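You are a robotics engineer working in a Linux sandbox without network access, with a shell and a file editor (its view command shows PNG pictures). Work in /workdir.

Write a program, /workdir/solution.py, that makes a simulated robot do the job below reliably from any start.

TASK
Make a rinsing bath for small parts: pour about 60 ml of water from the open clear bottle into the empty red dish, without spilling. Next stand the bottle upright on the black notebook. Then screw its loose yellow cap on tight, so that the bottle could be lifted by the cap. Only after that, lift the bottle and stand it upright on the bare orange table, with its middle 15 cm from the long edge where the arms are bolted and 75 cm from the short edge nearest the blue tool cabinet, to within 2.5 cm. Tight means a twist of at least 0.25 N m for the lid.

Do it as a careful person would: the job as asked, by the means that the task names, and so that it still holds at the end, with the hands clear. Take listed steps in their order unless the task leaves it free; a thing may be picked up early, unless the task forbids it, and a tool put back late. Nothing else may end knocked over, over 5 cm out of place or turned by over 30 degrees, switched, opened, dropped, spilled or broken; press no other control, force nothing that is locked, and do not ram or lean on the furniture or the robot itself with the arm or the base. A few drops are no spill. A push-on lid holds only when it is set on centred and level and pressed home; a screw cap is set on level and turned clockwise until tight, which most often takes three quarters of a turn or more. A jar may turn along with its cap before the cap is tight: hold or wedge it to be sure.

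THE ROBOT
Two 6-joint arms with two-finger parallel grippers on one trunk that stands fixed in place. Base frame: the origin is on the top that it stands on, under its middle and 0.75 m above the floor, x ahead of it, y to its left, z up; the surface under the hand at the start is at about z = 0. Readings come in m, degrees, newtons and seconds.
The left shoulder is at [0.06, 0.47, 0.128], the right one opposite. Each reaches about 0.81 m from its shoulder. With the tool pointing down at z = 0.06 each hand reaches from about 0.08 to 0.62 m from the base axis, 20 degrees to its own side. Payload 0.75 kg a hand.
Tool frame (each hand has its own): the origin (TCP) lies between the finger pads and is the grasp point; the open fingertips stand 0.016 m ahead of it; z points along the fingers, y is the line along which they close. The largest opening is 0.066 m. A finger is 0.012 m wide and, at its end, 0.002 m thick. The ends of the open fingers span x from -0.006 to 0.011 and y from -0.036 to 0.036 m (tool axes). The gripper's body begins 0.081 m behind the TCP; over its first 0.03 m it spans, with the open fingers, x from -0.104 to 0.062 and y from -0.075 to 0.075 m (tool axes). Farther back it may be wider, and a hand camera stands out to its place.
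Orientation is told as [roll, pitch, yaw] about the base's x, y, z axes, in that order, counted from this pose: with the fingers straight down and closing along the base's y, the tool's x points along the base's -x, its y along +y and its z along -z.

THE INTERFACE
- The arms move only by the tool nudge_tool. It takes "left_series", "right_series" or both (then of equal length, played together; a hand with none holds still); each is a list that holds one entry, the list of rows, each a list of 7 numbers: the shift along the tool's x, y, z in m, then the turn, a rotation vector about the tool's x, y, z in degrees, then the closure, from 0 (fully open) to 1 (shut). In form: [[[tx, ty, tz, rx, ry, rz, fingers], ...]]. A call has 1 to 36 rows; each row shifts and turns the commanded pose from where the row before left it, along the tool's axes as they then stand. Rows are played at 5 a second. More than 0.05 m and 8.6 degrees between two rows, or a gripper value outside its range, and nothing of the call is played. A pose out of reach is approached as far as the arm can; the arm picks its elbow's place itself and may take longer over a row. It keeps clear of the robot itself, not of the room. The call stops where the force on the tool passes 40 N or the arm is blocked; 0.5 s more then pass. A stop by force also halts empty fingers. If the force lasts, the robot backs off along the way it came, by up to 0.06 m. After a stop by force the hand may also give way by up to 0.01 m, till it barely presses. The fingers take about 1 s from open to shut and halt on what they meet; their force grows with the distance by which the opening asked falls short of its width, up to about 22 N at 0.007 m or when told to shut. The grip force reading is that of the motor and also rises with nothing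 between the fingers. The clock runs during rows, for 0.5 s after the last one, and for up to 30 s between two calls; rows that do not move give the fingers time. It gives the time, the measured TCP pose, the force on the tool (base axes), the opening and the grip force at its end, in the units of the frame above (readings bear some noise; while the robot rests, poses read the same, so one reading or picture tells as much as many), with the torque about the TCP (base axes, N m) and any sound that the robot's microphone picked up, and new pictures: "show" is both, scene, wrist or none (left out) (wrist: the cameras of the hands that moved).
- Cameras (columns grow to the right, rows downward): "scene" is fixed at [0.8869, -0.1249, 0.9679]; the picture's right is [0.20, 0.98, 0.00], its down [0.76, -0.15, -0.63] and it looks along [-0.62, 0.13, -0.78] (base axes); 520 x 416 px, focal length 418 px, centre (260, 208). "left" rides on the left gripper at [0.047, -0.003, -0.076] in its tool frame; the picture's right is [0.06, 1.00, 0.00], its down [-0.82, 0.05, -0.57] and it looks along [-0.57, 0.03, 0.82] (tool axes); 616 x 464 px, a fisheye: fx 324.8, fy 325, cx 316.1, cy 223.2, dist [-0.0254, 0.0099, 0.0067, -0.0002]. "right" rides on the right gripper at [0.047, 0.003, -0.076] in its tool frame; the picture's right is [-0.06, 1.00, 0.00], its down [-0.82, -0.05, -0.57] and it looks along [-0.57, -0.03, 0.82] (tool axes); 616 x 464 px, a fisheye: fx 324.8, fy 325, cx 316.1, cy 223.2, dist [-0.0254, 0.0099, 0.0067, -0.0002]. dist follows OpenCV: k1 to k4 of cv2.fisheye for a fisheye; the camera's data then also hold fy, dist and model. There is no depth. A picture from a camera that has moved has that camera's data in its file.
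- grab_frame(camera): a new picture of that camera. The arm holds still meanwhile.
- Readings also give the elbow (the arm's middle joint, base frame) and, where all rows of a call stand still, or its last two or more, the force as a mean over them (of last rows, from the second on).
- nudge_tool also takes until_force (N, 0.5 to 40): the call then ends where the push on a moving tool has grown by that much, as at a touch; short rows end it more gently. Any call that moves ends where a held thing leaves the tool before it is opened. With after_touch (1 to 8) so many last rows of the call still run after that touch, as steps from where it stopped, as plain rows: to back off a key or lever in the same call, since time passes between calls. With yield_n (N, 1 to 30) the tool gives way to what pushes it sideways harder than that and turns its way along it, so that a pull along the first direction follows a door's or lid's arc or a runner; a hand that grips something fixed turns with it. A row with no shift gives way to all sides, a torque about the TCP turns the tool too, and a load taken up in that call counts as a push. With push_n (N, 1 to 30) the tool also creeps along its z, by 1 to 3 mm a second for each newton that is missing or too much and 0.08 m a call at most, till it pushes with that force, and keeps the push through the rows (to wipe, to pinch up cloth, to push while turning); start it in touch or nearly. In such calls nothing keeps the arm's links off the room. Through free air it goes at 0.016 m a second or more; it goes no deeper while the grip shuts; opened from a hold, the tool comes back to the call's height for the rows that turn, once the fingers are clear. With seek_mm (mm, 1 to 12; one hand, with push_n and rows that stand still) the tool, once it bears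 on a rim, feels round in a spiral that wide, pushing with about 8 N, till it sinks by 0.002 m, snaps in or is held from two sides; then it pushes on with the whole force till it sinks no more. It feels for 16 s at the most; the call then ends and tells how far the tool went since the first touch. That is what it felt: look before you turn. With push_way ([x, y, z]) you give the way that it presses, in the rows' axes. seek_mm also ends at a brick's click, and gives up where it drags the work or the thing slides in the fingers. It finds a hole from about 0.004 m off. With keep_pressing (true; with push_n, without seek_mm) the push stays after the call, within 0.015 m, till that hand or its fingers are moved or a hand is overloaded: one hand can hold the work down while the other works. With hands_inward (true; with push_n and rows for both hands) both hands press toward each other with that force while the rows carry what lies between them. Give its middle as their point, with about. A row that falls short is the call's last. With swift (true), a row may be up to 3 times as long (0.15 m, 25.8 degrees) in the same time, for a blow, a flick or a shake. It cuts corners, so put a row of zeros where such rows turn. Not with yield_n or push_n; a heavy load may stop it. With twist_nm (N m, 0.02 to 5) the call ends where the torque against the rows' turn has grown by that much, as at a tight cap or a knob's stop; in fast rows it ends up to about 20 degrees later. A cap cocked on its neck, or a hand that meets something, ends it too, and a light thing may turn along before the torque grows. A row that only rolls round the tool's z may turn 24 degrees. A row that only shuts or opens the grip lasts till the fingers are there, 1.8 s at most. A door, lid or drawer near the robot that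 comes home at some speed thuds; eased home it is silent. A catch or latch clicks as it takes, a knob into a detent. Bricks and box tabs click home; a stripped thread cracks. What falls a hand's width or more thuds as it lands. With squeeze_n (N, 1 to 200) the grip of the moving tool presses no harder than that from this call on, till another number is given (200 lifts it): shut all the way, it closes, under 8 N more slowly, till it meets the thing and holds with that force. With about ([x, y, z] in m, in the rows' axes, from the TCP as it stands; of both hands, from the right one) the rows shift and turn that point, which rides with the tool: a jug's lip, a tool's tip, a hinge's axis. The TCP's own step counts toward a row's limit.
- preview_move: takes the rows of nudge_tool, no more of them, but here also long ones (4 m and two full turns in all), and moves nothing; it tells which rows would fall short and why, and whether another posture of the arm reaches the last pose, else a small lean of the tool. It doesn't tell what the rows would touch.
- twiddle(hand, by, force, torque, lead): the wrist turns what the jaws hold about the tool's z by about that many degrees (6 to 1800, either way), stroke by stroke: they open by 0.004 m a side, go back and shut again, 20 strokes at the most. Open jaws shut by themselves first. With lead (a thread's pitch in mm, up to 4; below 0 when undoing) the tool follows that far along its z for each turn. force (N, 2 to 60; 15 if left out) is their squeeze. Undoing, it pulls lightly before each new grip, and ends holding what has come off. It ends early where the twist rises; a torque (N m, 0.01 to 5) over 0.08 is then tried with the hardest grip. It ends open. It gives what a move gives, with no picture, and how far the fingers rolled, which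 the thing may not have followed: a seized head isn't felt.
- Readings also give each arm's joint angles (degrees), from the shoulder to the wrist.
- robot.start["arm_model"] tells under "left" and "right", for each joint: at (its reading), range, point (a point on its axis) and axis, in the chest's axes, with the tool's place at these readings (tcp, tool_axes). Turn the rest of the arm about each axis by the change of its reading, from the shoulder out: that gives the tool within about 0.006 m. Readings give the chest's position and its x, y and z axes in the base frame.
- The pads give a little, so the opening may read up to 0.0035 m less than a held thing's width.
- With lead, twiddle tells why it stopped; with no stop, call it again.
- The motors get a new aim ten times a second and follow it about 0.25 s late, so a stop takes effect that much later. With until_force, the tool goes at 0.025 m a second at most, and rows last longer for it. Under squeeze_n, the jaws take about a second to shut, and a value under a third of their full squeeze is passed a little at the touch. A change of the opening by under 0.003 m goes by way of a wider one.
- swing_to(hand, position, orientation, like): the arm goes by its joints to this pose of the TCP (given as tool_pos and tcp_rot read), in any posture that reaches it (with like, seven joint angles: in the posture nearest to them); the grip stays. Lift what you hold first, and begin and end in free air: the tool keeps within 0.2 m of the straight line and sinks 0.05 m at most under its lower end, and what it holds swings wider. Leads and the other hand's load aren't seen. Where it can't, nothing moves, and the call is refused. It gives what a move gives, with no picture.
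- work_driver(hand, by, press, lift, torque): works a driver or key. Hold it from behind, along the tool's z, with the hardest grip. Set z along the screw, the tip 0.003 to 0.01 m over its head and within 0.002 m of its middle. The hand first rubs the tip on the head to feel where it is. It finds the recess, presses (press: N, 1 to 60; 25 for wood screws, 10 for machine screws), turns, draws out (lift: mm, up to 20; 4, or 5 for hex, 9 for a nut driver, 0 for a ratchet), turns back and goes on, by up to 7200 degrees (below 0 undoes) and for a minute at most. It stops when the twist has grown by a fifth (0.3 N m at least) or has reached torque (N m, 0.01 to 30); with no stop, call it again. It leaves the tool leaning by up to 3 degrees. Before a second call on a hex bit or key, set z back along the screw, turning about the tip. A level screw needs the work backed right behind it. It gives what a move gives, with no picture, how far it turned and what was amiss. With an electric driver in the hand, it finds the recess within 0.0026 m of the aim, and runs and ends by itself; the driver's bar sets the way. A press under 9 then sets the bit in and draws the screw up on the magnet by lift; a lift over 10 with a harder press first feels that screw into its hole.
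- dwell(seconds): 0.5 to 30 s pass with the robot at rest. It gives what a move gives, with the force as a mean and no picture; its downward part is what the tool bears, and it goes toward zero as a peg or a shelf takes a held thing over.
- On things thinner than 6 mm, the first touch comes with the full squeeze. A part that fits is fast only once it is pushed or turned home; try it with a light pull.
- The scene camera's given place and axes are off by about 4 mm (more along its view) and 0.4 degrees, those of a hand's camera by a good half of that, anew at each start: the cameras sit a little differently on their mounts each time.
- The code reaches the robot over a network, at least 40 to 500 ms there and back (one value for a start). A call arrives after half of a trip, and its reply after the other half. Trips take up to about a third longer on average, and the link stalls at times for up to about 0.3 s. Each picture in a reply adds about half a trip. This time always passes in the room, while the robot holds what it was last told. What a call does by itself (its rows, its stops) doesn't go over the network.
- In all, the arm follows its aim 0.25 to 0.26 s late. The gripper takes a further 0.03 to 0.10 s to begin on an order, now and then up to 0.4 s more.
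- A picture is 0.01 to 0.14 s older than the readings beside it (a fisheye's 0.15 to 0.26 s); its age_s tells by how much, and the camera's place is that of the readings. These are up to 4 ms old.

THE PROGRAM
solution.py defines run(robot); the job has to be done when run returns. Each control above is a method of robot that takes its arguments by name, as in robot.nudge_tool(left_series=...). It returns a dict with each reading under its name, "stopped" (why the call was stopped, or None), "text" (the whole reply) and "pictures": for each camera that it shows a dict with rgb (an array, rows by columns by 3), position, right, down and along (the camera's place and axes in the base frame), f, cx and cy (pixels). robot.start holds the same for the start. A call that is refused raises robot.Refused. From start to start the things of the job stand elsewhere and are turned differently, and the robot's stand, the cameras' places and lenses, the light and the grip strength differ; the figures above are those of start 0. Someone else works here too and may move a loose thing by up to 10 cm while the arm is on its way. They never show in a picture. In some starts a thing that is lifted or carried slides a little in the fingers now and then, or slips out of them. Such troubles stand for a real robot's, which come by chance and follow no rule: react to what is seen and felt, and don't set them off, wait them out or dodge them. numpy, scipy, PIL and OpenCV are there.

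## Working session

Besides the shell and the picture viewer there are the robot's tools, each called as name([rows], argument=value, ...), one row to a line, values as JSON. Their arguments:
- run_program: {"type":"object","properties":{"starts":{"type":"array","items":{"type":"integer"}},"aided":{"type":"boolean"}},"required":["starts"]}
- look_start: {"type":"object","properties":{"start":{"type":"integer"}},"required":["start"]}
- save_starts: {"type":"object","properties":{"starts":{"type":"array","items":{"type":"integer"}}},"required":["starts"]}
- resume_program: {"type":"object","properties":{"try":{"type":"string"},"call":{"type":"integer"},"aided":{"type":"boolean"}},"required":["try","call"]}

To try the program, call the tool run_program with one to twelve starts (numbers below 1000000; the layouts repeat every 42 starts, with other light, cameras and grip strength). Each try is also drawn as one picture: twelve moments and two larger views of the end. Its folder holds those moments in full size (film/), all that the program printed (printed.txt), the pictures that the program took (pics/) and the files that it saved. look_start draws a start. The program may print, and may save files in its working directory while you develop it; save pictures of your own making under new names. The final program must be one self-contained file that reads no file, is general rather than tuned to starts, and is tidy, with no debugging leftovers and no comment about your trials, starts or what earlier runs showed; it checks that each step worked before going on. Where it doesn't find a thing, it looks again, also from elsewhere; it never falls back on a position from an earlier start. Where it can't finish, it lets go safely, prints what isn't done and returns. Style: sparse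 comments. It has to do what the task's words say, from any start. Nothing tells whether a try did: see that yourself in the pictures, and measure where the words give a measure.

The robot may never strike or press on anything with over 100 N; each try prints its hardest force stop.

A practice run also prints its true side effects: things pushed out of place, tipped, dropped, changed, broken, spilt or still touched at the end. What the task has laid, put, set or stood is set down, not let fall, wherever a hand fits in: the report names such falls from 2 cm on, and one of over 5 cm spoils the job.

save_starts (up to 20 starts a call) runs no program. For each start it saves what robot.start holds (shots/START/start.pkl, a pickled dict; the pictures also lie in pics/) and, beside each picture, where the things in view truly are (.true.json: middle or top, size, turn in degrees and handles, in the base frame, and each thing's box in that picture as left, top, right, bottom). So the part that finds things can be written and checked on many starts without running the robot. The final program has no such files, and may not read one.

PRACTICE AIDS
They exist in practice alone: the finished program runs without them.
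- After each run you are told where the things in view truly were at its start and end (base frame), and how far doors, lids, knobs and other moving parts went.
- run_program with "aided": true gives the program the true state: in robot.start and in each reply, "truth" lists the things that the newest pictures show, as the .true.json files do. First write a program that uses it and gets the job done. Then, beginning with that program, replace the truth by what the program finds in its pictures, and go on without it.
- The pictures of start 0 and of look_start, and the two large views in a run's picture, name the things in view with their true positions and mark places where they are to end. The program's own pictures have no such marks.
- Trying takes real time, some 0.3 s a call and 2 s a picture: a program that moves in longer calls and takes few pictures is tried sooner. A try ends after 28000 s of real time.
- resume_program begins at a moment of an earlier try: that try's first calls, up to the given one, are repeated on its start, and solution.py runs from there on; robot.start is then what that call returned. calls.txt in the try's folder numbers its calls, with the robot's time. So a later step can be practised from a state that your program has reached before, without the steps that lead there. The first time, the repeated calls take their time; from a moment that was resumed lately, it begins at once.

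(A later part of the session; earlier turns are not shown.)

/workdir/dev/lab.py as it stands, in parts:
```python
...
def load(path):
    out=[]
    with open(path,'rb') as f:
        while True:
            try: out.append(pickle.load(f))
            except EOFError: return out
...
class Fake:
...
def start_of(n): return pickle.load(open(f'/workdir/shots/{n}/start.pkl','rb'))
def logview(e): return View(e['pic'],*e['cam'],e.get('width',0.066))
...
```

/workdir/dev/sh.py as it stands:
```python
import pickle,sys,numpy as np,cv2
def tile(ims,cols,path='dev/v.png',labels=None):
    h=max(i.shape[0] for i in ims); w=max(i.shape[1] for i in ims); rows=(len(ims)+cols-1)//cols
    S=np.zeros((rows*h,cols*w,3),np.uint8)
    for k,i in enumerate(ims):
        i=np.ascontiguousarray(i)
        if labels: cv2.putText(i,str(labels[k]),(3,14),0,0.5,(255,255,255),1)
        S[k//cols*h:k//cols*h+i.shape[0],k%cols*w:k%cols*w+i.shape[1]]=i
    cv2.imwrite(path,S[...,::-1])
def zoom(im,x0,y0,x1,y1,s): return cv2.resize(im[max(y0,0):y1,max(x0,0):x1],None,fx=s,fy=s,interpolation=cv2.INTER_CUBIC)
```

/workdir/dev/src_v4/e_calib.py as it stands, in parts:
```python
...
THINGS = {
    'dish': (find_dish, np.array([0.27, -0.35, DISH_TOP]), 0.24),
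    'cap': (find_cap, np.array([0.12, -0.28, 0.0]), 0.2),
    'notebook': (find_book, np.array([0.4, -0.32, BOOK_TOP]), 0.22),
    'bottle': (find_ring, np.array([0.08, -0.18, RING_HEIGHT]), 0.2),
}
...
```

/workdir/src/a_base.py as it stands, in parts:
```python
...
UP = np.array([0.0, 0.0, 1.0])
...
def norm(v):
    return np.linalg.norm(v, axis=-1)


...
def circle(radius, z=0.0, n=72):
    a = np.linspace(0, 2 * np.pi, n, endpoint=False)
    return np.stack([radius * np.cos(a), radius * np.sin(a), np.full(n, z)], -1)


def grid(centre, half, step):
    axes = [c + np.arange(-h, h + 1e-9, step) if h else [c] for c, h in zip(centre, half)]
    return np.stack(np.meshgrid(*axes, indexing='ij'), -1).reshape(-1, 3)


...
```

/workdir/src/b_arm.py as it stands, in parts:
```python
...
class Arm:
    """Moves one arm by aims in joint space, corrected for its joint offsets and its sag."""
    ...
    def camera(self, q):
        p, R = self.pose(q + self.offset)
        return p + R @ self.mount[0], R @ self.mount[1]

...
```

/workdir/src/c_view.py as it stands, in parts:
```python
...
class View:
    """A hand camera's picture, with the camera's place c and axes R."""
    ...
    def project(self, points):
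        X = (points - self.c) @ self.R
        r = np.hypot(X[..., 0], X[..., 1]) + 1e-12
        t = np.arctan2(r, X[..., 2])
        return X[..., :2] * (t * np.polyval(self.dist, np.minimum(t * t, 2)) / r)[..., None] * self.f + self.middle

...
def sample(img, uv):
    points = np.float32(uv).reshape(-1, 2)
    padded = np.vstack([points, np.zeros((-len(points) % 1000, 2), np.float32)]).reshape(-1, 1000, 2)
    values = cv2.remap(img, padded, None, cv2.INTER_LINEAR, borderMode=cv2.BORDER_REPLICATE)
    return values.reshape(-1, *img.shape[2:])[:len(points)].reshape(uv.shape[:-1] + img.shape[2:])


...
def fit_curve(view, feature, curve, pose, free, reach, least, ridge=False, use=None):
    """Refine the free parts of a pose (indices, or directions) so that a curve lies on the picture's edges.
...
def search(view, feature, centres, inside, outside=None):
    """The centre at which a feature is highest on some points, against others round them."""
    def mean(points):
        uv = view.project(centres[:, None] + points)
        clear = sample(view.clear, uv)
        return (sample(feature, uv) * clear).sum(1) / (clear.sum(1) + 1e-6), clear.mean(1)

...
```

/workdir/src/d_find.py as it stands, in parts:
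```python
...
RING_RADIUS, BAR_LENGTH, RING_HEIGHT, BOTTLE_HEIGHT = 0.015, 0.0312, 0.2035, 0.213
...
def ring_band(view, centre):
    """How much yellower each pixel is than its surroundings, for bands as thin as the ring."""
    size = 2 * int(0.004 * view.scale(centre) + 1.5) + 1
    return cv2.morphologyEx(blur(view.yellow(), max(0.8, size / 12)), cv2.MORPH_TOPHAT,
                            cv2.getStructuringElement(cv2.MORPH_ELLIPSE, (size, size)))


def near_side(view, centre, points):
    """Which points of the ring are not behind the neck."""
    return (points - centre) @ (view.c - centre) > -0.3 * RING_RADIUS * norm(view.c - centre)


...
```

View /workdir/dev/v.png

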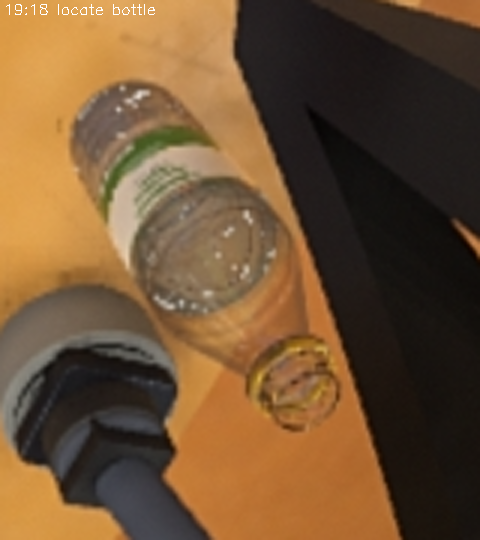

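```bash
cd /workdir; cat > dev/a17.py <<'EOF'
from lab import *
from multiprocessing import Pool
def job(d):
    try: L=load(d+'/log.pkl')
    except Exception: return []
    out=[]; last=None
    cal=[e for e in L if e['tag']!='survey' and e['side']=='right']
    if not cal or not L[0].get('truth'): return []
    arm=Arm(Fake(start_of(0)),'right'); arm.offset,arm.lift,arm.mount=cal[0]['offset'],cal[0]['lift'],cal[0]['mount']
    T0=[t for e in L for t in e['truth'] or [] if t['name']=='water bottle'][0]
    for i,e in enumerate(L):
        T={t['name']:t for t in e['truth'] or []}
        last=T.get('water bottle',last or T0)
        if e['side']!='right' or e['tag'] not in ('survey','locate bottle') or i==0: continue
        v=View(e['pic'],*arm.camera(e['q'])) if e['tag']=='survey' else logview(e)
        true=np.array(last['centre'])+UP*0.097
        out.append((d[5:],i,e['pic'],v.c,v.R,true))
    return out
if __name__=='__main__':
    R=[r for d in sorted(glob.glob('runs/03[0389]*')) for r in job(d)]
    pickle.dump(R,open('dev/rings.pkl','wb')); print(len(R))
EOF
python dev/a17.py; cat > dev/a18.py <<'EOF'
from lab import *
from multiprocessing import Pool
R=pickle.load(open('dev/rings.pkl','rb'))
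def job(k):
    d,i,pic,c,Rm,true=R[k]; v=View(pic,c,Rm)
    near=THINGS['bottle'][1] if true[2]<0.21 else np.array([0.42,-0.32,0.2225])
    band = np.minimum(ring_band(v, near), 0.1)
    centre, score = search(v, band, grid(near, [0.2, 0.2, 0], 0.002), circle(RING_RADIUS, n=20), circle(RING_RADIUS + 0.006, n=12))
    pose, seen, fits = fit_curve(v, ring_band(v, centre), circle(RING_RADIUS), np.r_[centre, 0, 0, 0], (0,1),5, 0.025, True, lambda points: near_side(v, centre, points))
    uv=v.project(true[None]); vis=sample(v.clear,v.project(true+circle(0.015))).mean()
    return k,score,seen,fits,norm((pose[:3]-true)[:2]),vis,pose[:3]
with Pool(2) as P: O=P.map(job,range(len(R)))
pickle.dump(O,open('dev/rings_out.pkl','wb'))
ims=[];lb=[]
for k,score,seen,fits,err,vis,p in O:
    ok=score>0.025 and seen>0.2 and fits>0.6
    if (ok and err>0.025) or (not ok and vis>0.7):
        print(*R[k][:2],'FALSE' if ok else 'miss',f'{score:.3f} {seen:.2f} {fits:.2f} err {err:.3f} vis {vis:.2f}')
        v=View(*R[k][2:5]); u=v.project(p if ok else R[k][5]).astype(int)
        ims.append(zoom(np.pad(R[k][2]['rgb'],((50,50),(50,50),(0,0))),u[0],u[1],u[0]+100,u[1]+100,1.6)); lb.append(R[k][0][9:]+':'+str(R[k][1])+('F' if ok else 'm'))
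T=np.array([o[1:4] for o in O if o[4]<0.025 and o[1]>0.025 and o[3]>0.6]); print(len(T),np.percentile(T,[0,2,10,50],axis=0))
tile(ims,9,labels=lb)
EOF
time python dev/a18.py
```

```text
324
030_start0 1 FALSE 0.036 0.46 0.76 err 0.111 vis 0.00
030_start13 1 FALSE 0.046 0.44 0.62 err 0.127 vis 0.02
030_start13 5 miss 0.020 0.96 0.26 err 0.035 vis 0.82
033_start10 2 FALSE 0.026 0.36 0.73 err 0.126 vis 0.00
033_start10 5 miss 0.026 0.78 0.36 err 0.056 vis 0.81
033_start11 1 FALSE 0.036 0.57 0.76 err 0.146 vis 0.00
033_start11 5 miss 0.029 0.71 0.39 err 0.065 vis 0.82
033_start11 7 FALSE 0.039 0.39 0.61 err 0.086 vis 0.36
038_start15 1 FALSE 0.034 0.46 0.64 err 0.119 vis 0.18
038_start18 2 FALSE 0.042 0.62 0.64 err 0.127 vis 0.00
038_start19 2 FALSE 0.047 0.61 0.61 err 0.125 vis 0.00
038_start19 4 FALSE 0.051 0.47 0.65 err 0.098 vis 0.00
039_start19 2 FALSE 0.047 0.61 0.64 err 0.125 vis 0.00
039_start19 3 FALSE 0.051 0.60 0.72 err 0.169 vis 1.00
039_start19 4 FALSE 0.050 0.50 0.64 err 0.098 vis 0.00
039_start19 12 FALSE 0.044 0.38 0.74 err 0.139 vis 0.00
039_start19 14 FALSE 0.045 0.61 0.61 err 0.128 vis 0.00
039_start19 18 FALSE 0.047 0.50 0.64 err 0.096 vis 0.08
039_start19 25 FALSE 0.053 0.43 0.65 err 0.142 vis 0.00
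039_start19 27 FALSE 0.046 0.58 0.62 err 0.128 vis 0.00
039_start19 29 FALSE 0.055 0.60 0.74 err 0.175 vis 1.00
039_start25 7 miss 0.042 0.46 0.00 err 0.084 vis 1.00
039_start27 51 FALSE 0.026 0.42 0.73 err 0.221 vis 0.00
039_start27 59 FALSE 0.027 0.46 0.70 err 0.229 vis 0.00
213 [[0.0267 0.2639 0.619 ]
 [0.0355 0.3506 0.6817]
 [0.0429 0.5    0.7577]
 [0.0577 0.625  0.9512]]
real	0m20.361s
user	0m35.091s
sys	0m4.117s
```

View /workdir/dev/v.png

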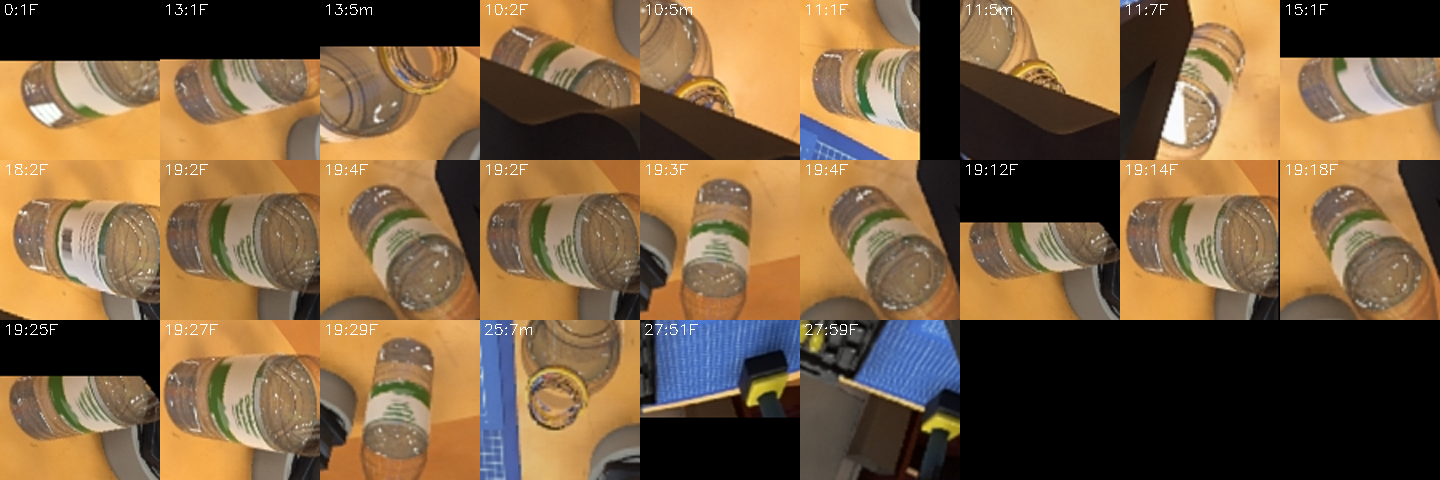

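```bash
cd /workdir && ls && wc -l src/*.py && cat src/a_base.py src/b_arm.py
```

```text
dev
pics
runs
shots
solution.py
src
start0
state.pkl
   89 src/a_base.py
  279 src/b_arm.py
  143 src/c_view.py
  210 src/d_find.py
   49 src/e_calib.py
  608 src/f_job.py
 1378 total
"""Pour 60 ml into the dish, cap the bottle on the notebook, then stand it at its place on the table."""
from contextlib import suppress

import cv2
import numpy as np
from scipy.ndimage import gaussian_filter1d
from scipy.optimize import least_squares
from scipy.spatial.transform import Rotation
import pickle  #D
np.set_printoptions(precision=4, suppress=True, linewidth=250)  #D
NOTES = []; TAG = ['']; JOB = []  #D
def tag(t):  #D
    TAG[0] = t; note('==', t); j = JOB[0]  #D
    state = {k: v for k, v in vars(j).items() if k not in ('arm', 'eye', 'label')}  #D
    arms = [{k: v for k, v in vars(a).items() if k not in ('robot', 'reply')} for a in (j.arm, j.eye)]  #D
    with open('state.pkl', 'ab') as f: pickle.dump((t, max(j.arm.reply['t'], j.eye.reply['t']), state, arms, j.label and vars(j.label)), f)  #D
def note(*a):  #D
    if not NOTES: NOTES.append(open('notes.txt', 'w'))  #D
    print(*a, file=NOTES[0], flush=True)  #D

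UP = np.array([0.0, 0.0, 1.0])


class Failed(Exception):
    pass


# ---------------------------------------------------------------- geometry

def turn(v):
    """Rotation matrix of a rotation vector in degrees."""
    return cv2.Rodrigues(np.radians(np.asarray(v, float)))[0]


def turn_of(R):
    return Rotation.from_matrix(R).as_rotvec(degrees=True)


def Ry(a):
    return turn([0, a, 0])


def Rz(a):
    return turn([0, 0, a])


def tool_axes(heading, down, roll=0.0):
    return Rz(heading) @ Ry(90 + down) @ Rz(roll)


def way(heading):
    return Rz(heading)[:, 0]


def bearing(v):
    return np.degrees(np.arctan2(v[1], v[0]))


def wrap(a):
    return (a + 180) % 360 - 180


def norm(v):
    return np.linalg.norm(v, axis=-1)


def flat(v):
    return np.array([v[0], v[1], 0.0])


def circle(radius, z=0.0, n=72):
    a = np.linspace(0, 2 * np.pi, n, endpoint=False)
    return np.stack([radius * np.cos(a), radius * np.sin(a), np.full(n, z)], -1)


def grid(centre, half, step):
    axes = [c + np.arange(-h, h + 1e-9, step) if h else [c] for c, h in zip(centre, half)]
    return np.stack(np.meshgrid(*axes, indexing='ij'), -1).reshape(-1, 3)


def robust_fit(residual, x, scale, rounds=5):
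    x = np.array(x, float)
    for _ in range(rounds):
        r = residual(x)
        J = np.stack([(residual(x + 1e-5 * e) - r) / 1e-5 for e in np.eye(len(x))], 1)
        w = 1 / np.sqrt(1 + (r / scale) ** 2)
        x -= np.linalg.lstsq(J * w[:, None], r * w, rcond=None)[0]
    return x


# ---------------------------------------------------------------- arms

UPPER_ARM = np.array([0.0595, 0.0, 0.3])
FOREARM, HAND = 0.3, 0.1997
OPEN, FINGERTIP = 0.066, 0.016
STIFFNESS = np.array([100, 200, 400, 30, 60, 10.4])  # N m per radian
MOVING_JOINTS = [0, 1, 3, 4, 5, 6]


def camera_pose(picture):
    axes = np.array([picture['right'], picture['down'], picture['along']], float).T
    return np.array(picture['position'], float), Rotation.from_matrix(axes).as_matrix()


class Arm:
    """Moves one arm by aims in joint space, corrected for its joint offsets and its sag."""

    def __init__(self, robot, side):
        self.robot, self.side = robot, side
        model = robot.start['arm_model'][side]
        self.shoulder = np.array(model['point'][1]) + robot.start['chest position']
        self.range = np.array(model['range'])[MOVING_JOINTS]
        self.offset, self.lift = np.zeros(6), 0.0
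        self.read(robot.start)
        self.closure = 0.0
        self.closure = 0.0 if self.width > 0.063 else 1.0 if self.reply[side + '_grip_force'] > 5 else 1 - self.width / 0.066  #D
        p, R = self.forward(self.q)
        c, axes = camera_pose(robot.start['pictures'][side]) if side in robot.start['pictures'] else camera_pose(robot.grab_frame(camera=side)['pictures'][side])  #D
        #R c, axes = camera_pose(robot.start['pictures'][side])
        self.read_mount = self.mount = (R.T @ (c - p), R.T @ axes)
        self.home = self.q.copy()
        self.resync()

    def forward(self, q):
        swing = Rz(q[0])
        fore = swing @ Ry(q[1] + q[2])
        R = fore @ Rz(q[3]) @ Ry(q[4]) @ Rz(q[5])
        return self.shoulder + swing @ Ry(q[1]) @ UPPER_ARM + fore[:, 2] * FOREARM + R[:, 2] * HAND, R

    def inverse(self, p, R, near):
        wrist = p - R[:, 2] * HAND - self.shoulder
        far, upper = norm(wrist), norm(UPPER_ARM)

        def corner(a, b):
            return np.degrees(np.arccos(np.clip((a * a + far * far - b * b) / (2 * a * far), -1, 1)))

        lean = np.degrees(np.arccos(wrist[2] / far))
        q2 = lean - corner(upper, FOREARM) - np.degrees(np.arctan2(UPPER_ARM[0], UPPER_ARM[2]))
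        fore = lean + corner(FOREARM, upper)
        M = (Rz(bearing(wrist)) @ Ry(fore)).T @ R
        a, b, c = bearing(M[:, 2]), np.degrees(np.arccos(np.clip(M[2, 2], -1, 1))), bearing([-M[2, 0], M[2, 1]])
        steps = [wrap(np.array(w) - near[3:]) for w in ((a, b, c), (a + 180, -b, c + 180))]
        return np.r_[bearing(wrist), q2, fore - q2, near[3:] + min(steps, key=lambda s: np.abs(s).sum())]

    def pose(self, q):
        p, R = self.forward(q)
        return p + UP * self.lift, R

    def solve(self, p, R, near=None):
        return self.inverse(p - UP * self.lift, R, self.goal if near is None else near)

    def facing(self, p, down=90.0, roll=0.0):
        """Joint angles with the tool at p, pointing away from the shoulder and down."""
        heading = bearing(p - self.shoulder)
        return self.solve(p, tool_axes(heading, down, roll), np.array([heading, 0, 90, 0, 100, roll]))

    def sideways(self, p, down):
        """Joint angles with the tool at p, turned to the left far enough for the wrist to stay off the shoulder."""
        radial = bearing(p - self.shoulder)
        for heading in radial + np.arange(40, 120, 5):
            if norm(flat(p - self.shoulder) - way(heading) * HAND) > 0.16:
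                break
        return self.solve(p, tool_axes(heading, down), np.array([radial, 0, 130, 100, 80, -120]))

    def polar(self, radius, heading, z):
        return flat(self.shoulder) + way(heading) * radius + UP * z

    def outside(self, p, radius):
        """The point, moved out from the shoulder if it is nearer than so far."""
        out = flat(p - self.shoulder)
        return p + out * max(radius / norm(out) - 1, 0)

    def margin(self, q):
        """Degrees left to the nearest joint limit."""
        q = q - self.offset
        return min(np.minimum(q - self.range[:, 0], self.range[:, 1] - q).min(), q[2] - 20)

    def read(self, reply):
        self.reply = reply
        R = Rotation.from_euler('xyz', reply[self.side + '_tcp_rot'], degrees=True).as_matrix() @ Ry(180)
        joints = np.array(reply[self.side + '_joint angles'])[MOVING_JOINTS]
        self.q = self.inverse(np.array(reply[self.side + '_tool_pos']), R, joints)
        self.width = reply[self.side + '_width']
        self.force = np.array(reply.get(self.side + '_mean force', reply[self.side + '_ft_force']))
        self.load, self.twist = self.force[2], reply[self.side + '_ft_torque'][2]
        self.p, self.R = self.pose(self.q + self.offset)

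    def resync(self):
        self.sent, self.goal, self.trim = self.q.copy(), self.q + self.offset, np.zeros(6)

    @property
    def aim(self):
        return self.pose(self.goal)

    def line(self, poses, step=0.03, swing=6.0):
        q, (p0, R0), path = self.goal, self.aim, []
        for p1, R1 in poses:
            spin = turn_of(R0.T @ R1)
            n = max(1, int(np.ceil(max(norm(p1 - p0) / step, norm(spin) / swing) - 1e-6)))
            for u in np.arange(1, n + 1) / n:
                q = self.solve(p0 + (p1 - p0) * u, R0 @ turn(spin * u), q)
                path.append(q)
            p0, R0 = p1, R1
        return path

    def arc(self, *stations, step=0.03, swing=7.0):
        path = []
        for a, b in zip((self.goal,) + stations, stations):
            poses = [self.forward(a + (b - a) * u) for u in np.linspace(0, 1, 9)]
            n = 8 * max(max(norm(s[0] - r[0]) / step, norm(turn_of(r[1].T @ s[1])) / swing)
                        for r, s in zip(poses, poses[1:]))
            n = int(max(n, np.abs(b - a).max() / (1.5 * swing))) + 1
            path += [a + (b - a) * i / n for i in range(1, n + 1)]
        return path

    def play(self, path):
        """Follow a path of joint angles. False if the robot stopped on the way."""
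        if min(self.margin(q) for q in path) < -1:
            note('LIMIT', [q for q in path if self.margin(q) < -1][0])  #D
            raise Failed('a pose is out of reach')
        for first in range(0, len(path), 36):
            goals = path[first:first + 36]
            sent = [q - self.offset + self.trim for q in goals]
            poses = [self.forward(q) for q in [self.sent] + sent]
            rows = [np.r_[R0.T @ (p1 - p0), turn_of(R0.T @ R1), self.closure].tolist()
                    for (p0, R0), (p1, R1) in zip(poses, poses[1:])]
            self.read(self.robot.nudge_tool(**{self.side + '_series': [rows]}))
            self.goal, self.sent = goals[-1], sent[-1]
            self.say('  .', len(rows))  #D
            if self.reply['stopped']:
                self.resync()
                return False
            if 'out of reach' in self.reply['text']:
                self.anchor()
                raise Failed('a pose is out of reach')
        return True

    def anchor(self):
        """Command the pose that the arm stands in, after a row that fell short by an unknown amount."""
        position, orientation, joints = (self.reply[self.side + key] for key in ('_tool_pos', '_tcp_rot', '_joint angles'))
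        self.resync()
        self.read(self.robot.swing_to(hand=self.side, position=position, orientation=orientation, like=joints))
        self.say('  . anchor')  #D

    def follow(self, path):
        if not self.play(path):
            raise Failed('the arm was stopped on its way')

    def go(self, p, R=None, step=0.03, swing=6.0):
        self.follow(self.line([(p, self.aim[1] if R is None else R)], step, swing))

    def learn(self, share=1.0):
        self.trim = np.clip(self.trim + share * (self.goal - self.offset - self.q), -4, 4)

    def settle(self, tries=2, within=0.0015):
        for _ in range(tries):
            p, R = self.aim
            if norm(p - self.p) < within and norm(turn_of(self.R.T @ R)) < 0.6:
                break
            self.learn()
            self.play([self.goal])

    def levers(self):
        """How far the tool goes for a radian of each joint."""
        p = self.forward(self.q)[0]
        return np.array([self.forward(self.q + np.degrees(1e-4) * e)[0] - p for e in np.eye(6)]) / 1e-4

    def coax(self, miss, within=0.0005):
        """Wind up the base and the wrist, which move in jerks, against a level miss. False if there is none."""
        levers = self.levers()[[0, 4], :2]
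        short = np.linalg.solve(levers.T, miss[:2]) * norm(levers)
        step = np.sign(short) * np.maximum(0.6 * np.abs(short), 0.0005) * (np.abs(short) > within)
        self.trim[[0, 4]] += np.degrees(step / norm(levers))
        return step.any()

    def steer(self, p):
        for _ in range(20):
            if not self.coax(p - self.p):
                break
            self.follow([self.goal])

    def descend(self, p):
        """Bring the upright tool down closely to p, learning on the way how far it trails."""
        self.go(p + UP * 0.026, step=0.008)
        for above in (0.02, 0.015, 0.011, 0.007, 0.004):
            self.learn(np.array([0.6, 1, 0.4, 0.6, 0.6, 0.6]))
            self.go(p + UP * above, step=0.003)
        self.learn(0.5)
        self.go(p, step=0.002)
        self.steer(p)

    def roll(self, angle, swing=8.0):
        return self.arc(np.r_[self.goal[:5], angle], swing=swing)

    def touch_down(self, depth, step=0.002):
        """Go down until the tool stops following or bears on something. False if it met nothing."""
        heights, loads, span = [self.p[2]], [self.load], round(0.006 / step)
        for _ in range(int(depth / step)):
            if not self.play(self.line([(self.aim[0] - UP * step, self.aim[1])])):
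                return True
            if len(heights) >= span and heights[-span] - self.p[2] < 0.0026:
                return True
            if self.load > max(15, np.median(loads[-5:]) + 7):
                return True
            heights.append(self.p[2])
            loads.append(self.load)
        return False

    def creep_to(self, height):
        for _ in range(20):
            if self.p[2] > height:
                self.go(self.aim[0] - UP * 0.0008)

    def press(self, newtons):
        """Wind up the shoulder and the elbow until the tool bears about so much in its place. False if the robot stopped."""
        for _ in range(7):
            levers = self.levers()[1:3] - self.levers()[4]
            # Friction makes the shoulder read too much and the elbow too little.
            short = newtons + np.array([3, -3]) - levers @ self.force / levers[:, 2]
            note('    short', short.round(1))  #D
            if np.all(np.abs(short) < [2, 5]):
                break
            self.trim[1:3] -= np.degrees(levers[:, 2] * np.clip(short * [0.9, 0.5], -12, 12) / STIFFNESS[1:3])
            if not self.play([self.goal] * 4):
                return False
        return True

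    def ease(self):
        self.trim[1:3] = 0
        self.play([self.goal] * 2)

    def grip(self, closure):
        self.closure = closure
        self.play([self.goal])

    def wait(self, seconds):
        self.read(self.robot.dwell(seconds=seconds))

    def picture(self):
        """A new picture and the joint angles at which it was taken."""
        reply = self.robot.grab_frame(camera=self.side)  #D
        picture = reply['pictures'][self.side]  #D
        #R picture = self.robot.grab_frame(camera=self.side)['pictures'][self.side]
        c, axes = camera_pose(picture)
        R = axes @ self.read_mount[1].T
        self.q = self.inverse(c - R @ self.read_mount[0], R, self.q)
        self.p, self.R = self.pose(self.q + self.offset)
        self.keep(picture, reply.get('truth'))  #D
        return picture, self.q

    def camera(self, q):
        p, R = self.pose(q + self.offset)
        return p + R @ self.mount[0], R @ self.mount[1]

    def look(self):
        picture, q = self.picture()
        return View(picture, *self.camera(q), self.width)

    def keep(self, picture, truth):  #D
        with open('log.pkl', 'ab') as f: pickle.dump(dict(side=self.side, pic=picture, q=self.q, cam=self.camera(self.q), p=self.p, R=self.R, truth=truth, closure=self.closure, width=self.width, tag=TAG[0], t=self.reply['t'], offset=self.offset, lift=self.lift, mount=self.mount), f)  #D
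        NOTES.append(0) if NOTES else note('start')  #D
        note('  pic', len(NOTES) - 2, self.side, *[(t['name'][-6:], t['centre'], t.get('yaw'), t.get('tilt')) for t in truth or [] if t['name'] in ('water bottle', 'lid')])  #D

    def say(self, *tag):  #D
        d = self.reply; p, R = self.aim; s = self.side  #D
        extra = [l for l in d['text'].split('\n') if not l.startswith(('left_', 'right_', 'chest', 't:', 'right joints', 'left joints', 'stops so far'))]  #D
        note(*tag, s[0], 't', d['t'], 'p', self.p, 'e', np.round((p - self.p) * 1000, 1), np.round(turn_of(R @ self.R.T), 1), 'q', self.q.round(1), 'F', d[s + '_ft_force'], 'Tz', d[s + '_ft_torque'][2], 'S', '[0 0 0]', 'lag', (self.sent - self.q).round(2), 'w', self.width, d[s + '_grip_force'], d['stopped'] or '', *extra)  #D
```

```bash
cd /workdir && cat src/c_view.py src/d_find.py
```

```text
# ---------------------------------------------------------------- pictures

OPEN_FINGERS = np.array([[(0, 232), (218, 140), (228, 200), (160, 464), (0, 464)],
                         [(616, 222), (400, 134), (394, 196), (462, 464), (616, 464)]])
HALF_SHUT_FINGERS = np.array([[(0, 255), (255, 148), (264, 195), (235, 464), (0, 464)],
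                              [(616, 245), (365, 143), (358, 192), (388, 464), (616, 464)]])


class View:
    """A hand camera's picture, with the camera's place c and axes R."""

    def __init__(self, picture, c, R, width=OPEN):
        self.img = picture['rgb'].astype(np.float32)
        self.c, self.R = c, R
        self.f = np.array([picture['f'], picture['fy']])
        self.middle = np.array([picture['cx'], picture['cy']])
        self.dist = np.r_[picture['dist'][::-1], 1.0]
        self.clear = np.zeros(self.img.shape[:2], np.float32)
        self.clear[3:-3, 3:-3] = 1
        cv2.fillPoly(self.clear, np.int32(HALF_SHUT_FINGERS + (OPEN_FINGERS - HALF_SHUT_FINGERS) * (2 * width / OPEN - 1)), 0)

    def hide(self, points):
        """Leave out what lies behind a convex thing."""
        cv2.fillConvexPoly(self.clear, cv2.convexHull(np.int32(self.project(points))), 0)
        return self

    def project(self, points):
        X = (points - self.c) @ self.R
        r = np.hypot(X[..., 0], X[..., 1]) + 1e-12
        t = np.arctan2(r, X[..., 2])
        return X[..., :2] * (t * np.polyval(self.dist, np.minimum(t * t, 2)) / r)[..., None] * self.f + self.middle

    def scale(self, point):
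        """Pixels per metre at a point."""
        return self.f[0] / norm(point - self.c)

    def red(self):
        r, g, b = cv2.split(self.img + 6)
        return np.minimum(r - g, r - 2 * g + b) / (r + g + b)

    def yellow(self):
        r, g, b = cv2.split(self.img + 8)
        return np.clip((np.minimum(g, 1.1 * r) * 2 - r - b) / (r + g + b), -0.05, 1)

    def gold(self):
        r, g, b = cv2.split(self.img)
        return np.minimum(r, 1.3 * g) - b

    def grey(self):
        r, _, b = cv2.split(blur(self.img, 1) + 5)
        return -np.abs(np.log(b / r) + 0.05)


def sample(img, uv):
    points = np.float32(uv).reshape(-1, 2)
    padded = np.vstack([points, np.zeros((-len(points) % 1000, 2), np.float32)]).reshape(-1, 1000, 2)
    values = cv2.remap(img, padded, None, cv2.INTER_LINEAR, borderMode=cv2.BORDER_REPLICATE)
    return values.reshape(-1, *img.shape[2:])[:len(points)].reshape(uv.shape[:-1] + img.shape[2:])


def blur(img, sigma):
    return cv2.GaussianBlur(img, (0, 0), sigma)


def silhouette(view, centre, points, n=72):
    """Points along the outline of a convex thing, as offsets from its centre."""
    rays = centre + points - view.c
    axes = np.linalg.svd((centre - view.c)[None])[2]
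    plane = rays @ axes[1:].T / (rays @ axes[0])[:, None]
    hull = cv2.convexHull(np.float32(plane * 1000), returnPoints=False)[:, 0]
    hull = np.r_[hull, hull[0]]
    length = np.r_[0, np.cumsum(norm(np.diff(plane[hull], axis=0)))]
    at = (np.arange(n) + 0.5) / n * length[-1]
    return np.stack([np.interp(at, length, points[hull, k]) for k in range(3)], 1)


def outward(uv):
    normal = (np.roll(uv, -1, 0) - np.roll(uv, 1, 0))[:, ::-1] * [1, -1]
    normal /= norm(normal)[:, None] + 1e-9
    return normal * np.sign(((uv - uv.mean(0)) * normal).sum())


def summit(t, score):
    """Place and height of each row's highest peak."""
    i = np.clip(np.argmax(score, 1), 1, len(t) - 2)
    a, b, c = (score[np.arange(len(score)), i + k] for k in (-1, 0, 1))
    shift = np.clip(0.5 * (a - c) / np.minimum(a - 2 * b + c, -1e-9), -1, 1)
    return t[i] + (t[1] - t[0]) * shift, b * ((b >= a) & (b >= c))


def trace(view, feature, uv, reach, ridge):
    """Where a feature falls off (or peaks) across a closed curve of the picture."""
    normal = outward(uv)
    t = np.arange(-reach, reach + 0.1, 0.5)
    lines = uv[:, None] + t[:, None] * normal[:, None]
    along = (normal[:, ::-1] * [1, -1])[:, None]
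    profile = sum(sample(feature, lines + k * along) for k in (-1, 0, 1)) / 3
    score = gaussian_filter1d(profile, 1.6, axis=1, order=0 if ridge else 1, mode='nearest')
    shift, strength = summit(t, score if ridge else -2 * score)
    return uv + shift[:, None] * normal, normal, strength, sample(view.clear, lines).min(1) > 0.5


def placed(pose, points):
    return pose[:3] + points @ turn(pose[3:]).T


def fit_curve(view, feature, curve, pose, free, reach, least, ridge=False, use=None):
    """Refine the free parts of a pose (indices, or directions) so that a curve lies on the picture's edges.

    Gives the pose, the share of the curve in sight, and the share of that which fits."""
    free = np.eye(6)[list(free)] if np.ndim(free) == 1 else np.c_[free, 0 * free]
    for reach in (reach, (reach + 3) / 2, 3.5, 3):
        points = curve(pose) if callable(curve) else curve
        found, normal, strength, seen = trace(view, feature, view.project(placed(pose, points)), reach, ridge)
        if use is not None:
            seen &= use(placed(pose, points))
        good = seen & (strength > least)
        if good.sum() < 12:
            return pose, seen.mean(), 0.0

        def miss(trial):
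            return ((view.project(placed(trial, points)) - found) * normal).sum(1)[good]

        pose = pose + robust_fit(lambda x: miss(pose + x @ free), np.zeros(len(free)), reach / 5) @ free
    return pose, seen.mean(), (np.abs(miss(pose)) < 1.2).sum() / seen.sum()


def search(view, feature, centres, inside, outside=None):
    """The centre at which a feature is highest on some points, against others round them."""
    def mean(points):
        uv = view.project(centres[:, None] + points)
        clear = sample(view.clear, uv)
        return (sample(feature, uv) * clear).sum(1) / (clear.sum(1) + 1e-6), clear.mean(1)

    score, clear = mean(inside)
    if outside is not None:
        around, clear_around = mean(outside)
        score, clear = score - around, np.minimum(clear, clear_around + 0.1)
    score = np.where(clear > 0.55, score * np.minimum(clear + 0.2, 1), -1)
    best = np.argmax(score)
    return centres[best], score[best]


# ---------------------------------------------------------------- finding things

DISH_RADIUS, DISH_TOP = 0.064, 0.041
CAP_RADIUS, CAP_HEIGHT = 0.0157, 0.013
RING_RADIUS, BAR_LENGTH, RING_HEIGHT, BOTTLE_HEIGHT = 0.015, 0.0312, 0.2035, 0.213
LABEL_MIDDLE, LABEL_HALF, SHOULDER_HEIGHT = 0.09, 0.03, 0.135
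BOOK_HALF, BOOK_TOP, BOOK_THICK = np.array([0.0525, 0.074]), 0.019, 0.011
CAP = np.vstack([circle(r, z) for r, z in ((0.0157, 0), (0.0157, 0.0113), (0.0152, 0.0125), (0.014, 0.013))])


def fit_dish(view, *poses, reach=12):
    """The dish's rim, refined from the best of some guesses."""
    redness = view.img[..., 0] - view.img[..., 1]
    pose, seen, fits = max((fit_curve(view, redness, circle(DISH_RADIUS), pose, range(5), reach, 3) for pose in poses),
                           key=lambda fit: fit[2])
    note('    dish', pose, round(seen, 2), round(fits, 2))  #D
    return pose if seen > 0.55 and fits > 0.7 else None


def find_dish(view, near, half, rise=0.0):
    """Pose of the dish's rim."""
    centres = grid(near, [half, half, rise], 0.006)
    inside = np.vstack([circle(0.055, n=16), circle(0.03, n=6)])
    centre, score = search(view, blur(np.clip(view.red(), 0, 0.3), 2), centres, inside, circle(0.078, 0.004, 16))
    note('    dish search', centre, round(score, 2))  #D
    if score < 0.1:
        return None
    redness = blur(view.img[..., 0] - view.img[..., 1], 1.5)
    inside, outside = circle(DISH_RADIUS - 0.003, n=24), circle(DISH_RADIUS + 0.004, n=24)
    guesses = [search(view, redness, grid(view.c + (centre - view.c) * far, [0.03, 0.03, 0], 0.003), inside, outside)[0]
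               for far in (1.0, 1.05, 1.1, 1.15, 0.95)]
    return fit_dish(view, *(np.r_[guess, 0, 0, 0] for guess in guesses), reach=8)


def water_in(view, rim):
    """Millilitres in the dish, from where the water's edge stands on its far wall."""
    angles = np.radians(bearing(rim[:3] - view.c) + np.linspace(-50, 50, 101))[:, None]
    z = np.arange(-0.0308, -0.008, 0.0002)
    radius = 0.0625 + 0.26 * z
    wall = np.stack([radius * np.cos(angles), radius * np.sin(angles), z + 0 * angles], -1)
    rise = gaussian_filter1d(np.median(sample(view.red(), view.project(placed(rim, wall))), 0), 4, order=1)
    level, strength = summit(z, rise[None])
    note('    water', np.round(level * 1000, 2), np.round(strength * 1000, 2))  #D
    return (level[0] + 0.0311) * 1e4 if strength[0] > 0.0037 else 0.0


def cap_outline(view):
    return lambda pose: silhouette(view, pose[:3], CAP)


def fit_cap(view, centre, free=range(3), reach=8):
    # Off the table, the ceiling hides the inner edge between the cap's top and its paler wall.
    yellow = np.minimum(view.yellow(), 0.1 if centre[2] > RING_HEIGHT else 1)
    pose, seen, fits = fit_curve(view, yellow, cap_outline(view), np.r_[centre, 0, 0, 0], free, reach, 0.006)
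    note('    cap', pose[:3], round(seen, 2), round(fits, 2))  #D
    return pose[:3] if seen > 0.6 and fits > 0.6 else None


def fit_cap_top(view, centre, free=(0, 1)):
    """The cap on the bottle, by the upper part of its outline."""
    pose, seen, fits = fit_curve(view, view.yellow(), cap_outline(view), np.r_[centre, 0, 0, 0], free, 10, 0.006,
                                 use=lambda points: points[:, 2] > centre[2] + 0.006)
    note('    cap top', pose[:3], round(seen, 2), round(fits, 2))  #D
    return pose[:3] if seen > 0.25 and fits > 0.45 else None


def find_cap(view, near, half, free=(0, 1)):
    """Middle of the cap's underside, on the table or on the bottle."""
    inside = np.vstack([circle(0.012, 0.011, 10), circle(0.005, 0.011, 3)])
    yellow, (r, g, b) = view.yellow(), cv2.split(view.img)
    table = np.median(np.r_[0.04, yellow[(r > 1.15 * g) & (g > 1.3 * b) & (r < 1.6 * g) & (view.clear > 0)]])
    centre, score = search(view, blur(np.clip(yellow - table, 0, 0.1), 1), grid(near, [half, half, 0], 0.003), inside,
                           circle(0.026, 0.007, 12))
    note('    cap search', centre, round(score, 2))  #D
    if score < 0.04:
        return None
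    return (fit_cap_top if near[2] > 0.1 else fit_cap)(view, centre, free)


def find_cap_side(view, near):
    """Middle of the cap's underside from about its own height."""
    middle = UP * CAP_HEIGHT / 2
    outline = silhouette(view, near, CAP, 24) - middle
    centres = near + grid([0, 0, 0], [0.012, 0.024, 0.014], 0.002) @ Rz(bearing(near - view.c)).T
    centre, score = search(view, view.gold(), centres, middle + 0.85 * outline, middle + 1.2 * outline)
    note('    cap side', (centre - near) @ Rz(bearing(near - view.c)), round(score, 2))  #D
    pose, _, fits = fit_curve(view, view.gold(), cap_outline(view), np.r_[centre, 0, 0, 0], range(3), 5, 3)
    note('    cap side fit', (pose[:3] - near) @ Rz(bearing(near - view.c)), round(fits, 2))  #D
    return pose[:3] if score > 15 and fits > 0.5 else None


def ring_band(view, centre):
    """How much yellower each pixel is than its surroundings, for bands as thin as the ring."""
    size = 2 * int(0.004 * view.scale(centre) + 1.5) + 1
    return cv2.morphologyEx(blur(view.yellow(), max(0.8, size / 12)), cv2.MORPH_TOPHAT,
                            cv2.getStructuringElement(cv2.MORPH_ELLIPSE, (size, size)))


def near_side(view, centre, points):
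    """Which points of the ring are not behind the neck."""
    return (points - centre) @ (view.c - centre) > -0.3 * RING_RADIUS * norm(view.c - centre)


def fit_ring(view, centre, free=range(3), reach=8):
    pose, seen, fits = fit_curve(view, ring_band(view, centre), circle(RING_RADIUS), np.r_[centre, 0, 0, 0], free,
                                 reach, 0.025, True, lambda points: near_side(view, centre, points))
    note('    ring', pose[:3], round(seen, 2), round(fits, 2))  #D
    return pose[:3] if seen > 0.2 and fits > 0.6 else None


def find_ring(view, near, half, rise=0.0, free=(0, 1)):
    """Middle of the yellow ring on the bottle's neck."""
    band = np.minimum(ring_band(view, near), 0.1)
    centre, score = search(view, band, grid(near, [half, half, rise], 0.002), circle(RING_RADIUS, n=20),
                           circle(RING_RADIUS + 0.006, n=12))
    note('    ring search', centre, round(score, 3))  #D
    return fit_ring(view, centre, free, 5) if score > 0.025 else None


def find_ring_side(view, near):
    """Middle of the ring from about its own height, where it shows as a bar."""
    side, step = way(bearing(near - view.c) + 90), 0.00025
    across, up = np.arange(-0.04, 0.04, step), np.arange(-0.018, 0.018, step)
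    gold = sample(view.gold(), view.project(near + across[:, None] * side + up[:, None, None] * UP))
    bar = cv2.morphologyEx(blur(gold, 2), cv2.MORPH_TOPHAT, np.ones((41, 1)))
    row, column = np.unravel_index(np.argmax(cv2.blur(bar, (110, 9))), bar.shape)
    slope = gaussian_filter1d(bar[max(row - 6, 0):row + 7].mean(0), 3, order=1)
    ends, strength = summit(across, np.array([slope * (across < across[column] - 0.008),
                                              -slope * (across > across[column] + 0.008)]))
    found = view.c + (near + ends.mean() * side + up[row] * UP - view.c) * BAR_LENGTH / (ends[1] - ends[0])
    note('    bar', found, (found - near) @ Rz(bearing(near - view.c)) * 1000, strength.round(1))  #D
    return found if strength.min() > 2 and norm(found - near) < 0.025 else None


class Label:
    """Follows the print on a held bottle's label, to tell how the bottle sits in the fingers.

    A hold is the grip's height on the bottle, how far the bottle's axis is ahead of it, and the tool's pitch to it."""
    HEIGHTS, ANGLES = np.arange(-0.085, 0.065, 0.0005), np.radians(np.arange(118, 243, 2))

    def __init__(self, view, p, R, hold):
        rows = np.flatnonzero(np.abs(self.HEIGHTS + hold[0] - LABEL_MIDDLE) < LABEL_HALF)
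        self.print = self.unroll(view, p, R, *hold[1:])[rows, 6:-6]
        self.foot = hold[0] + self.HEIGHTS[rows[0]]

    def unroll(self, view, p, R, depth, pitch):
        x, y, z = np.broadcast_arrays(0.031 * np.cos(self.ANGLES) + depth, 0.031 * np.sin(self.ANGLES), self.HEIGHTS[:, None])
        uv = view.project(p + np.stack([x, y, z], -1) @ tool_axes(0, pitch) @ R.T)
        strip = np.log(sample(view.img, uv)[..., 0] + 10)
        return np.float32(np.tanh((blur(strip, 1.2) - blur(strip, 4)) / 0.15) * (uv[..., 1] > 2))

    def hold(self, view, p, R):
        def match(depth, pitch):
            likeness = cv2.matchTemplate(self.unroll(view, p, R, depth, pitch), self.print, cv2.TM_CCORR).max(1)
            # On a plain part of the label, depth and pitch look alike; the smaller depth is then the likelier.
            score = likeness.max() / (self.print ** 2).sum() - 10 * abs(depth)
            return score, self.foot - self.HEIGHTS[np.argmax(likeness)], depth, pitch

        best = 0, 0, 0.0, 35.0
        for depth_step, pitch_step, n in ((0.003, 5.0, 7), (0.001, 1.0, 5)):
            best = max(match(best[2] + i * depth_step, best[3] + j * pitch_step)
                       for i in range(-4, 5) for j in range(-n, n + 1))
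        note('    hold', round(best[0], 2), 'height', round(best[1] * 1000, 1), 'depth', round(best[2] * 1000, 1), 'pitch', best[3])  #D
        return best[1:] if best[0] > 0.36 else None


def rectangle(half, z=0.0, n=6):
    corners = np.array([(1, 1), (-1, 1), (-1, -1), (1, -1), (1, 1)]) * half
    at = np.arange(4 * n) / n
    return np.stack([np.interp(at, range(5), corners[:, 0]), np.interp(at, range(5), corners[:, 1]), 0 * at + z], 1)


def fit_book(view, pose, free=(0, 1, 5)):
    box = np.vstack([rectangle(BOOK_HALF, z, 1) for z in (0, -BOOK_THICK)])

    def outline(pose):
        R = turn(pose[3:])
        return silhouette(view, pose[:3], box @ R.T) @ R

    pose, seen, fits = fit_curve(view, view.grey(), outline, pose, free, 12, 0.03)
    note('    book', pose, round(seen, 2), round(fits, 2))  #D
    return pose if seen > 0.5 and fits > 0.4 else None


def find_book(view, near, half, turns=range(0, 180, 12), least=0.2, free=(0, 1, 5)):
    """Pose of the notebook's cover."""
    grey = blur(np.clip(view.grey(), -0.5, -0.2), 2)
    inside = np.vstack([rectangle(BOOK_HALF - 0.01, n=4), rectangle(BOOK_HALF / 2, n=1)])
    outside, centres = rectangle(BOOK_HALF + 0.018, n=4), grid(near, [half, half, 0], 0.008)
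    (centre, score), yaw = max(((search(view, grey, centres, inside @ Rz(a).T, outside @ Rz(a).T), a) for a in turns),
                               key=lambda found: found[0][1])
    note('    book search', centre, yaw, round(score, 2))  #D
    return fit_book(view, np.r_[centre, 0, 0, yaw], free) if score > least else None


def find_table_edge(view, near, facing):
    """A point on the edge that faces a bearing, and its normal. The top is yellower than the floor."""
    r, g, b = cv2.split(blur(view.img, 1) + 4)
    orange = cv2.erode(np.float32((r > 1.1 * g) & (g > 1.25 * b) & (g > 0.5 * np.median(g)) & (view.clear > 0)),
                       np.ones((9, 9)))
    across, along, lines = np.arange(-0.13, 0.13, 0.001), np.arange(-0.12, 0.12, 0.003), []
    for a in facing + np.arange(-6, 6.1, 0.5):
        uv = view.project(near + along[:, None, None] * way(a + 90) + across[:, None] * way(a))
        fall = -gaussian_filter1d(sample(np.log(g / r), uv), 2.5, axis=1, order=1, mode='nearest')
        score = (np.clip(fall, -0.02, 0.02) * sample(orange, uv)).mean(0)
        lines.append((score.max(), near + way(a) * across[np.argmax(score)], way(a)))
    score, point, normal = max(lines, key=lambda line: line[0])
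    note('    edge', round(score, 4), point, round(bearing(normal), 1))  #D
    return (point, normal) if score > 0.003 else None
```

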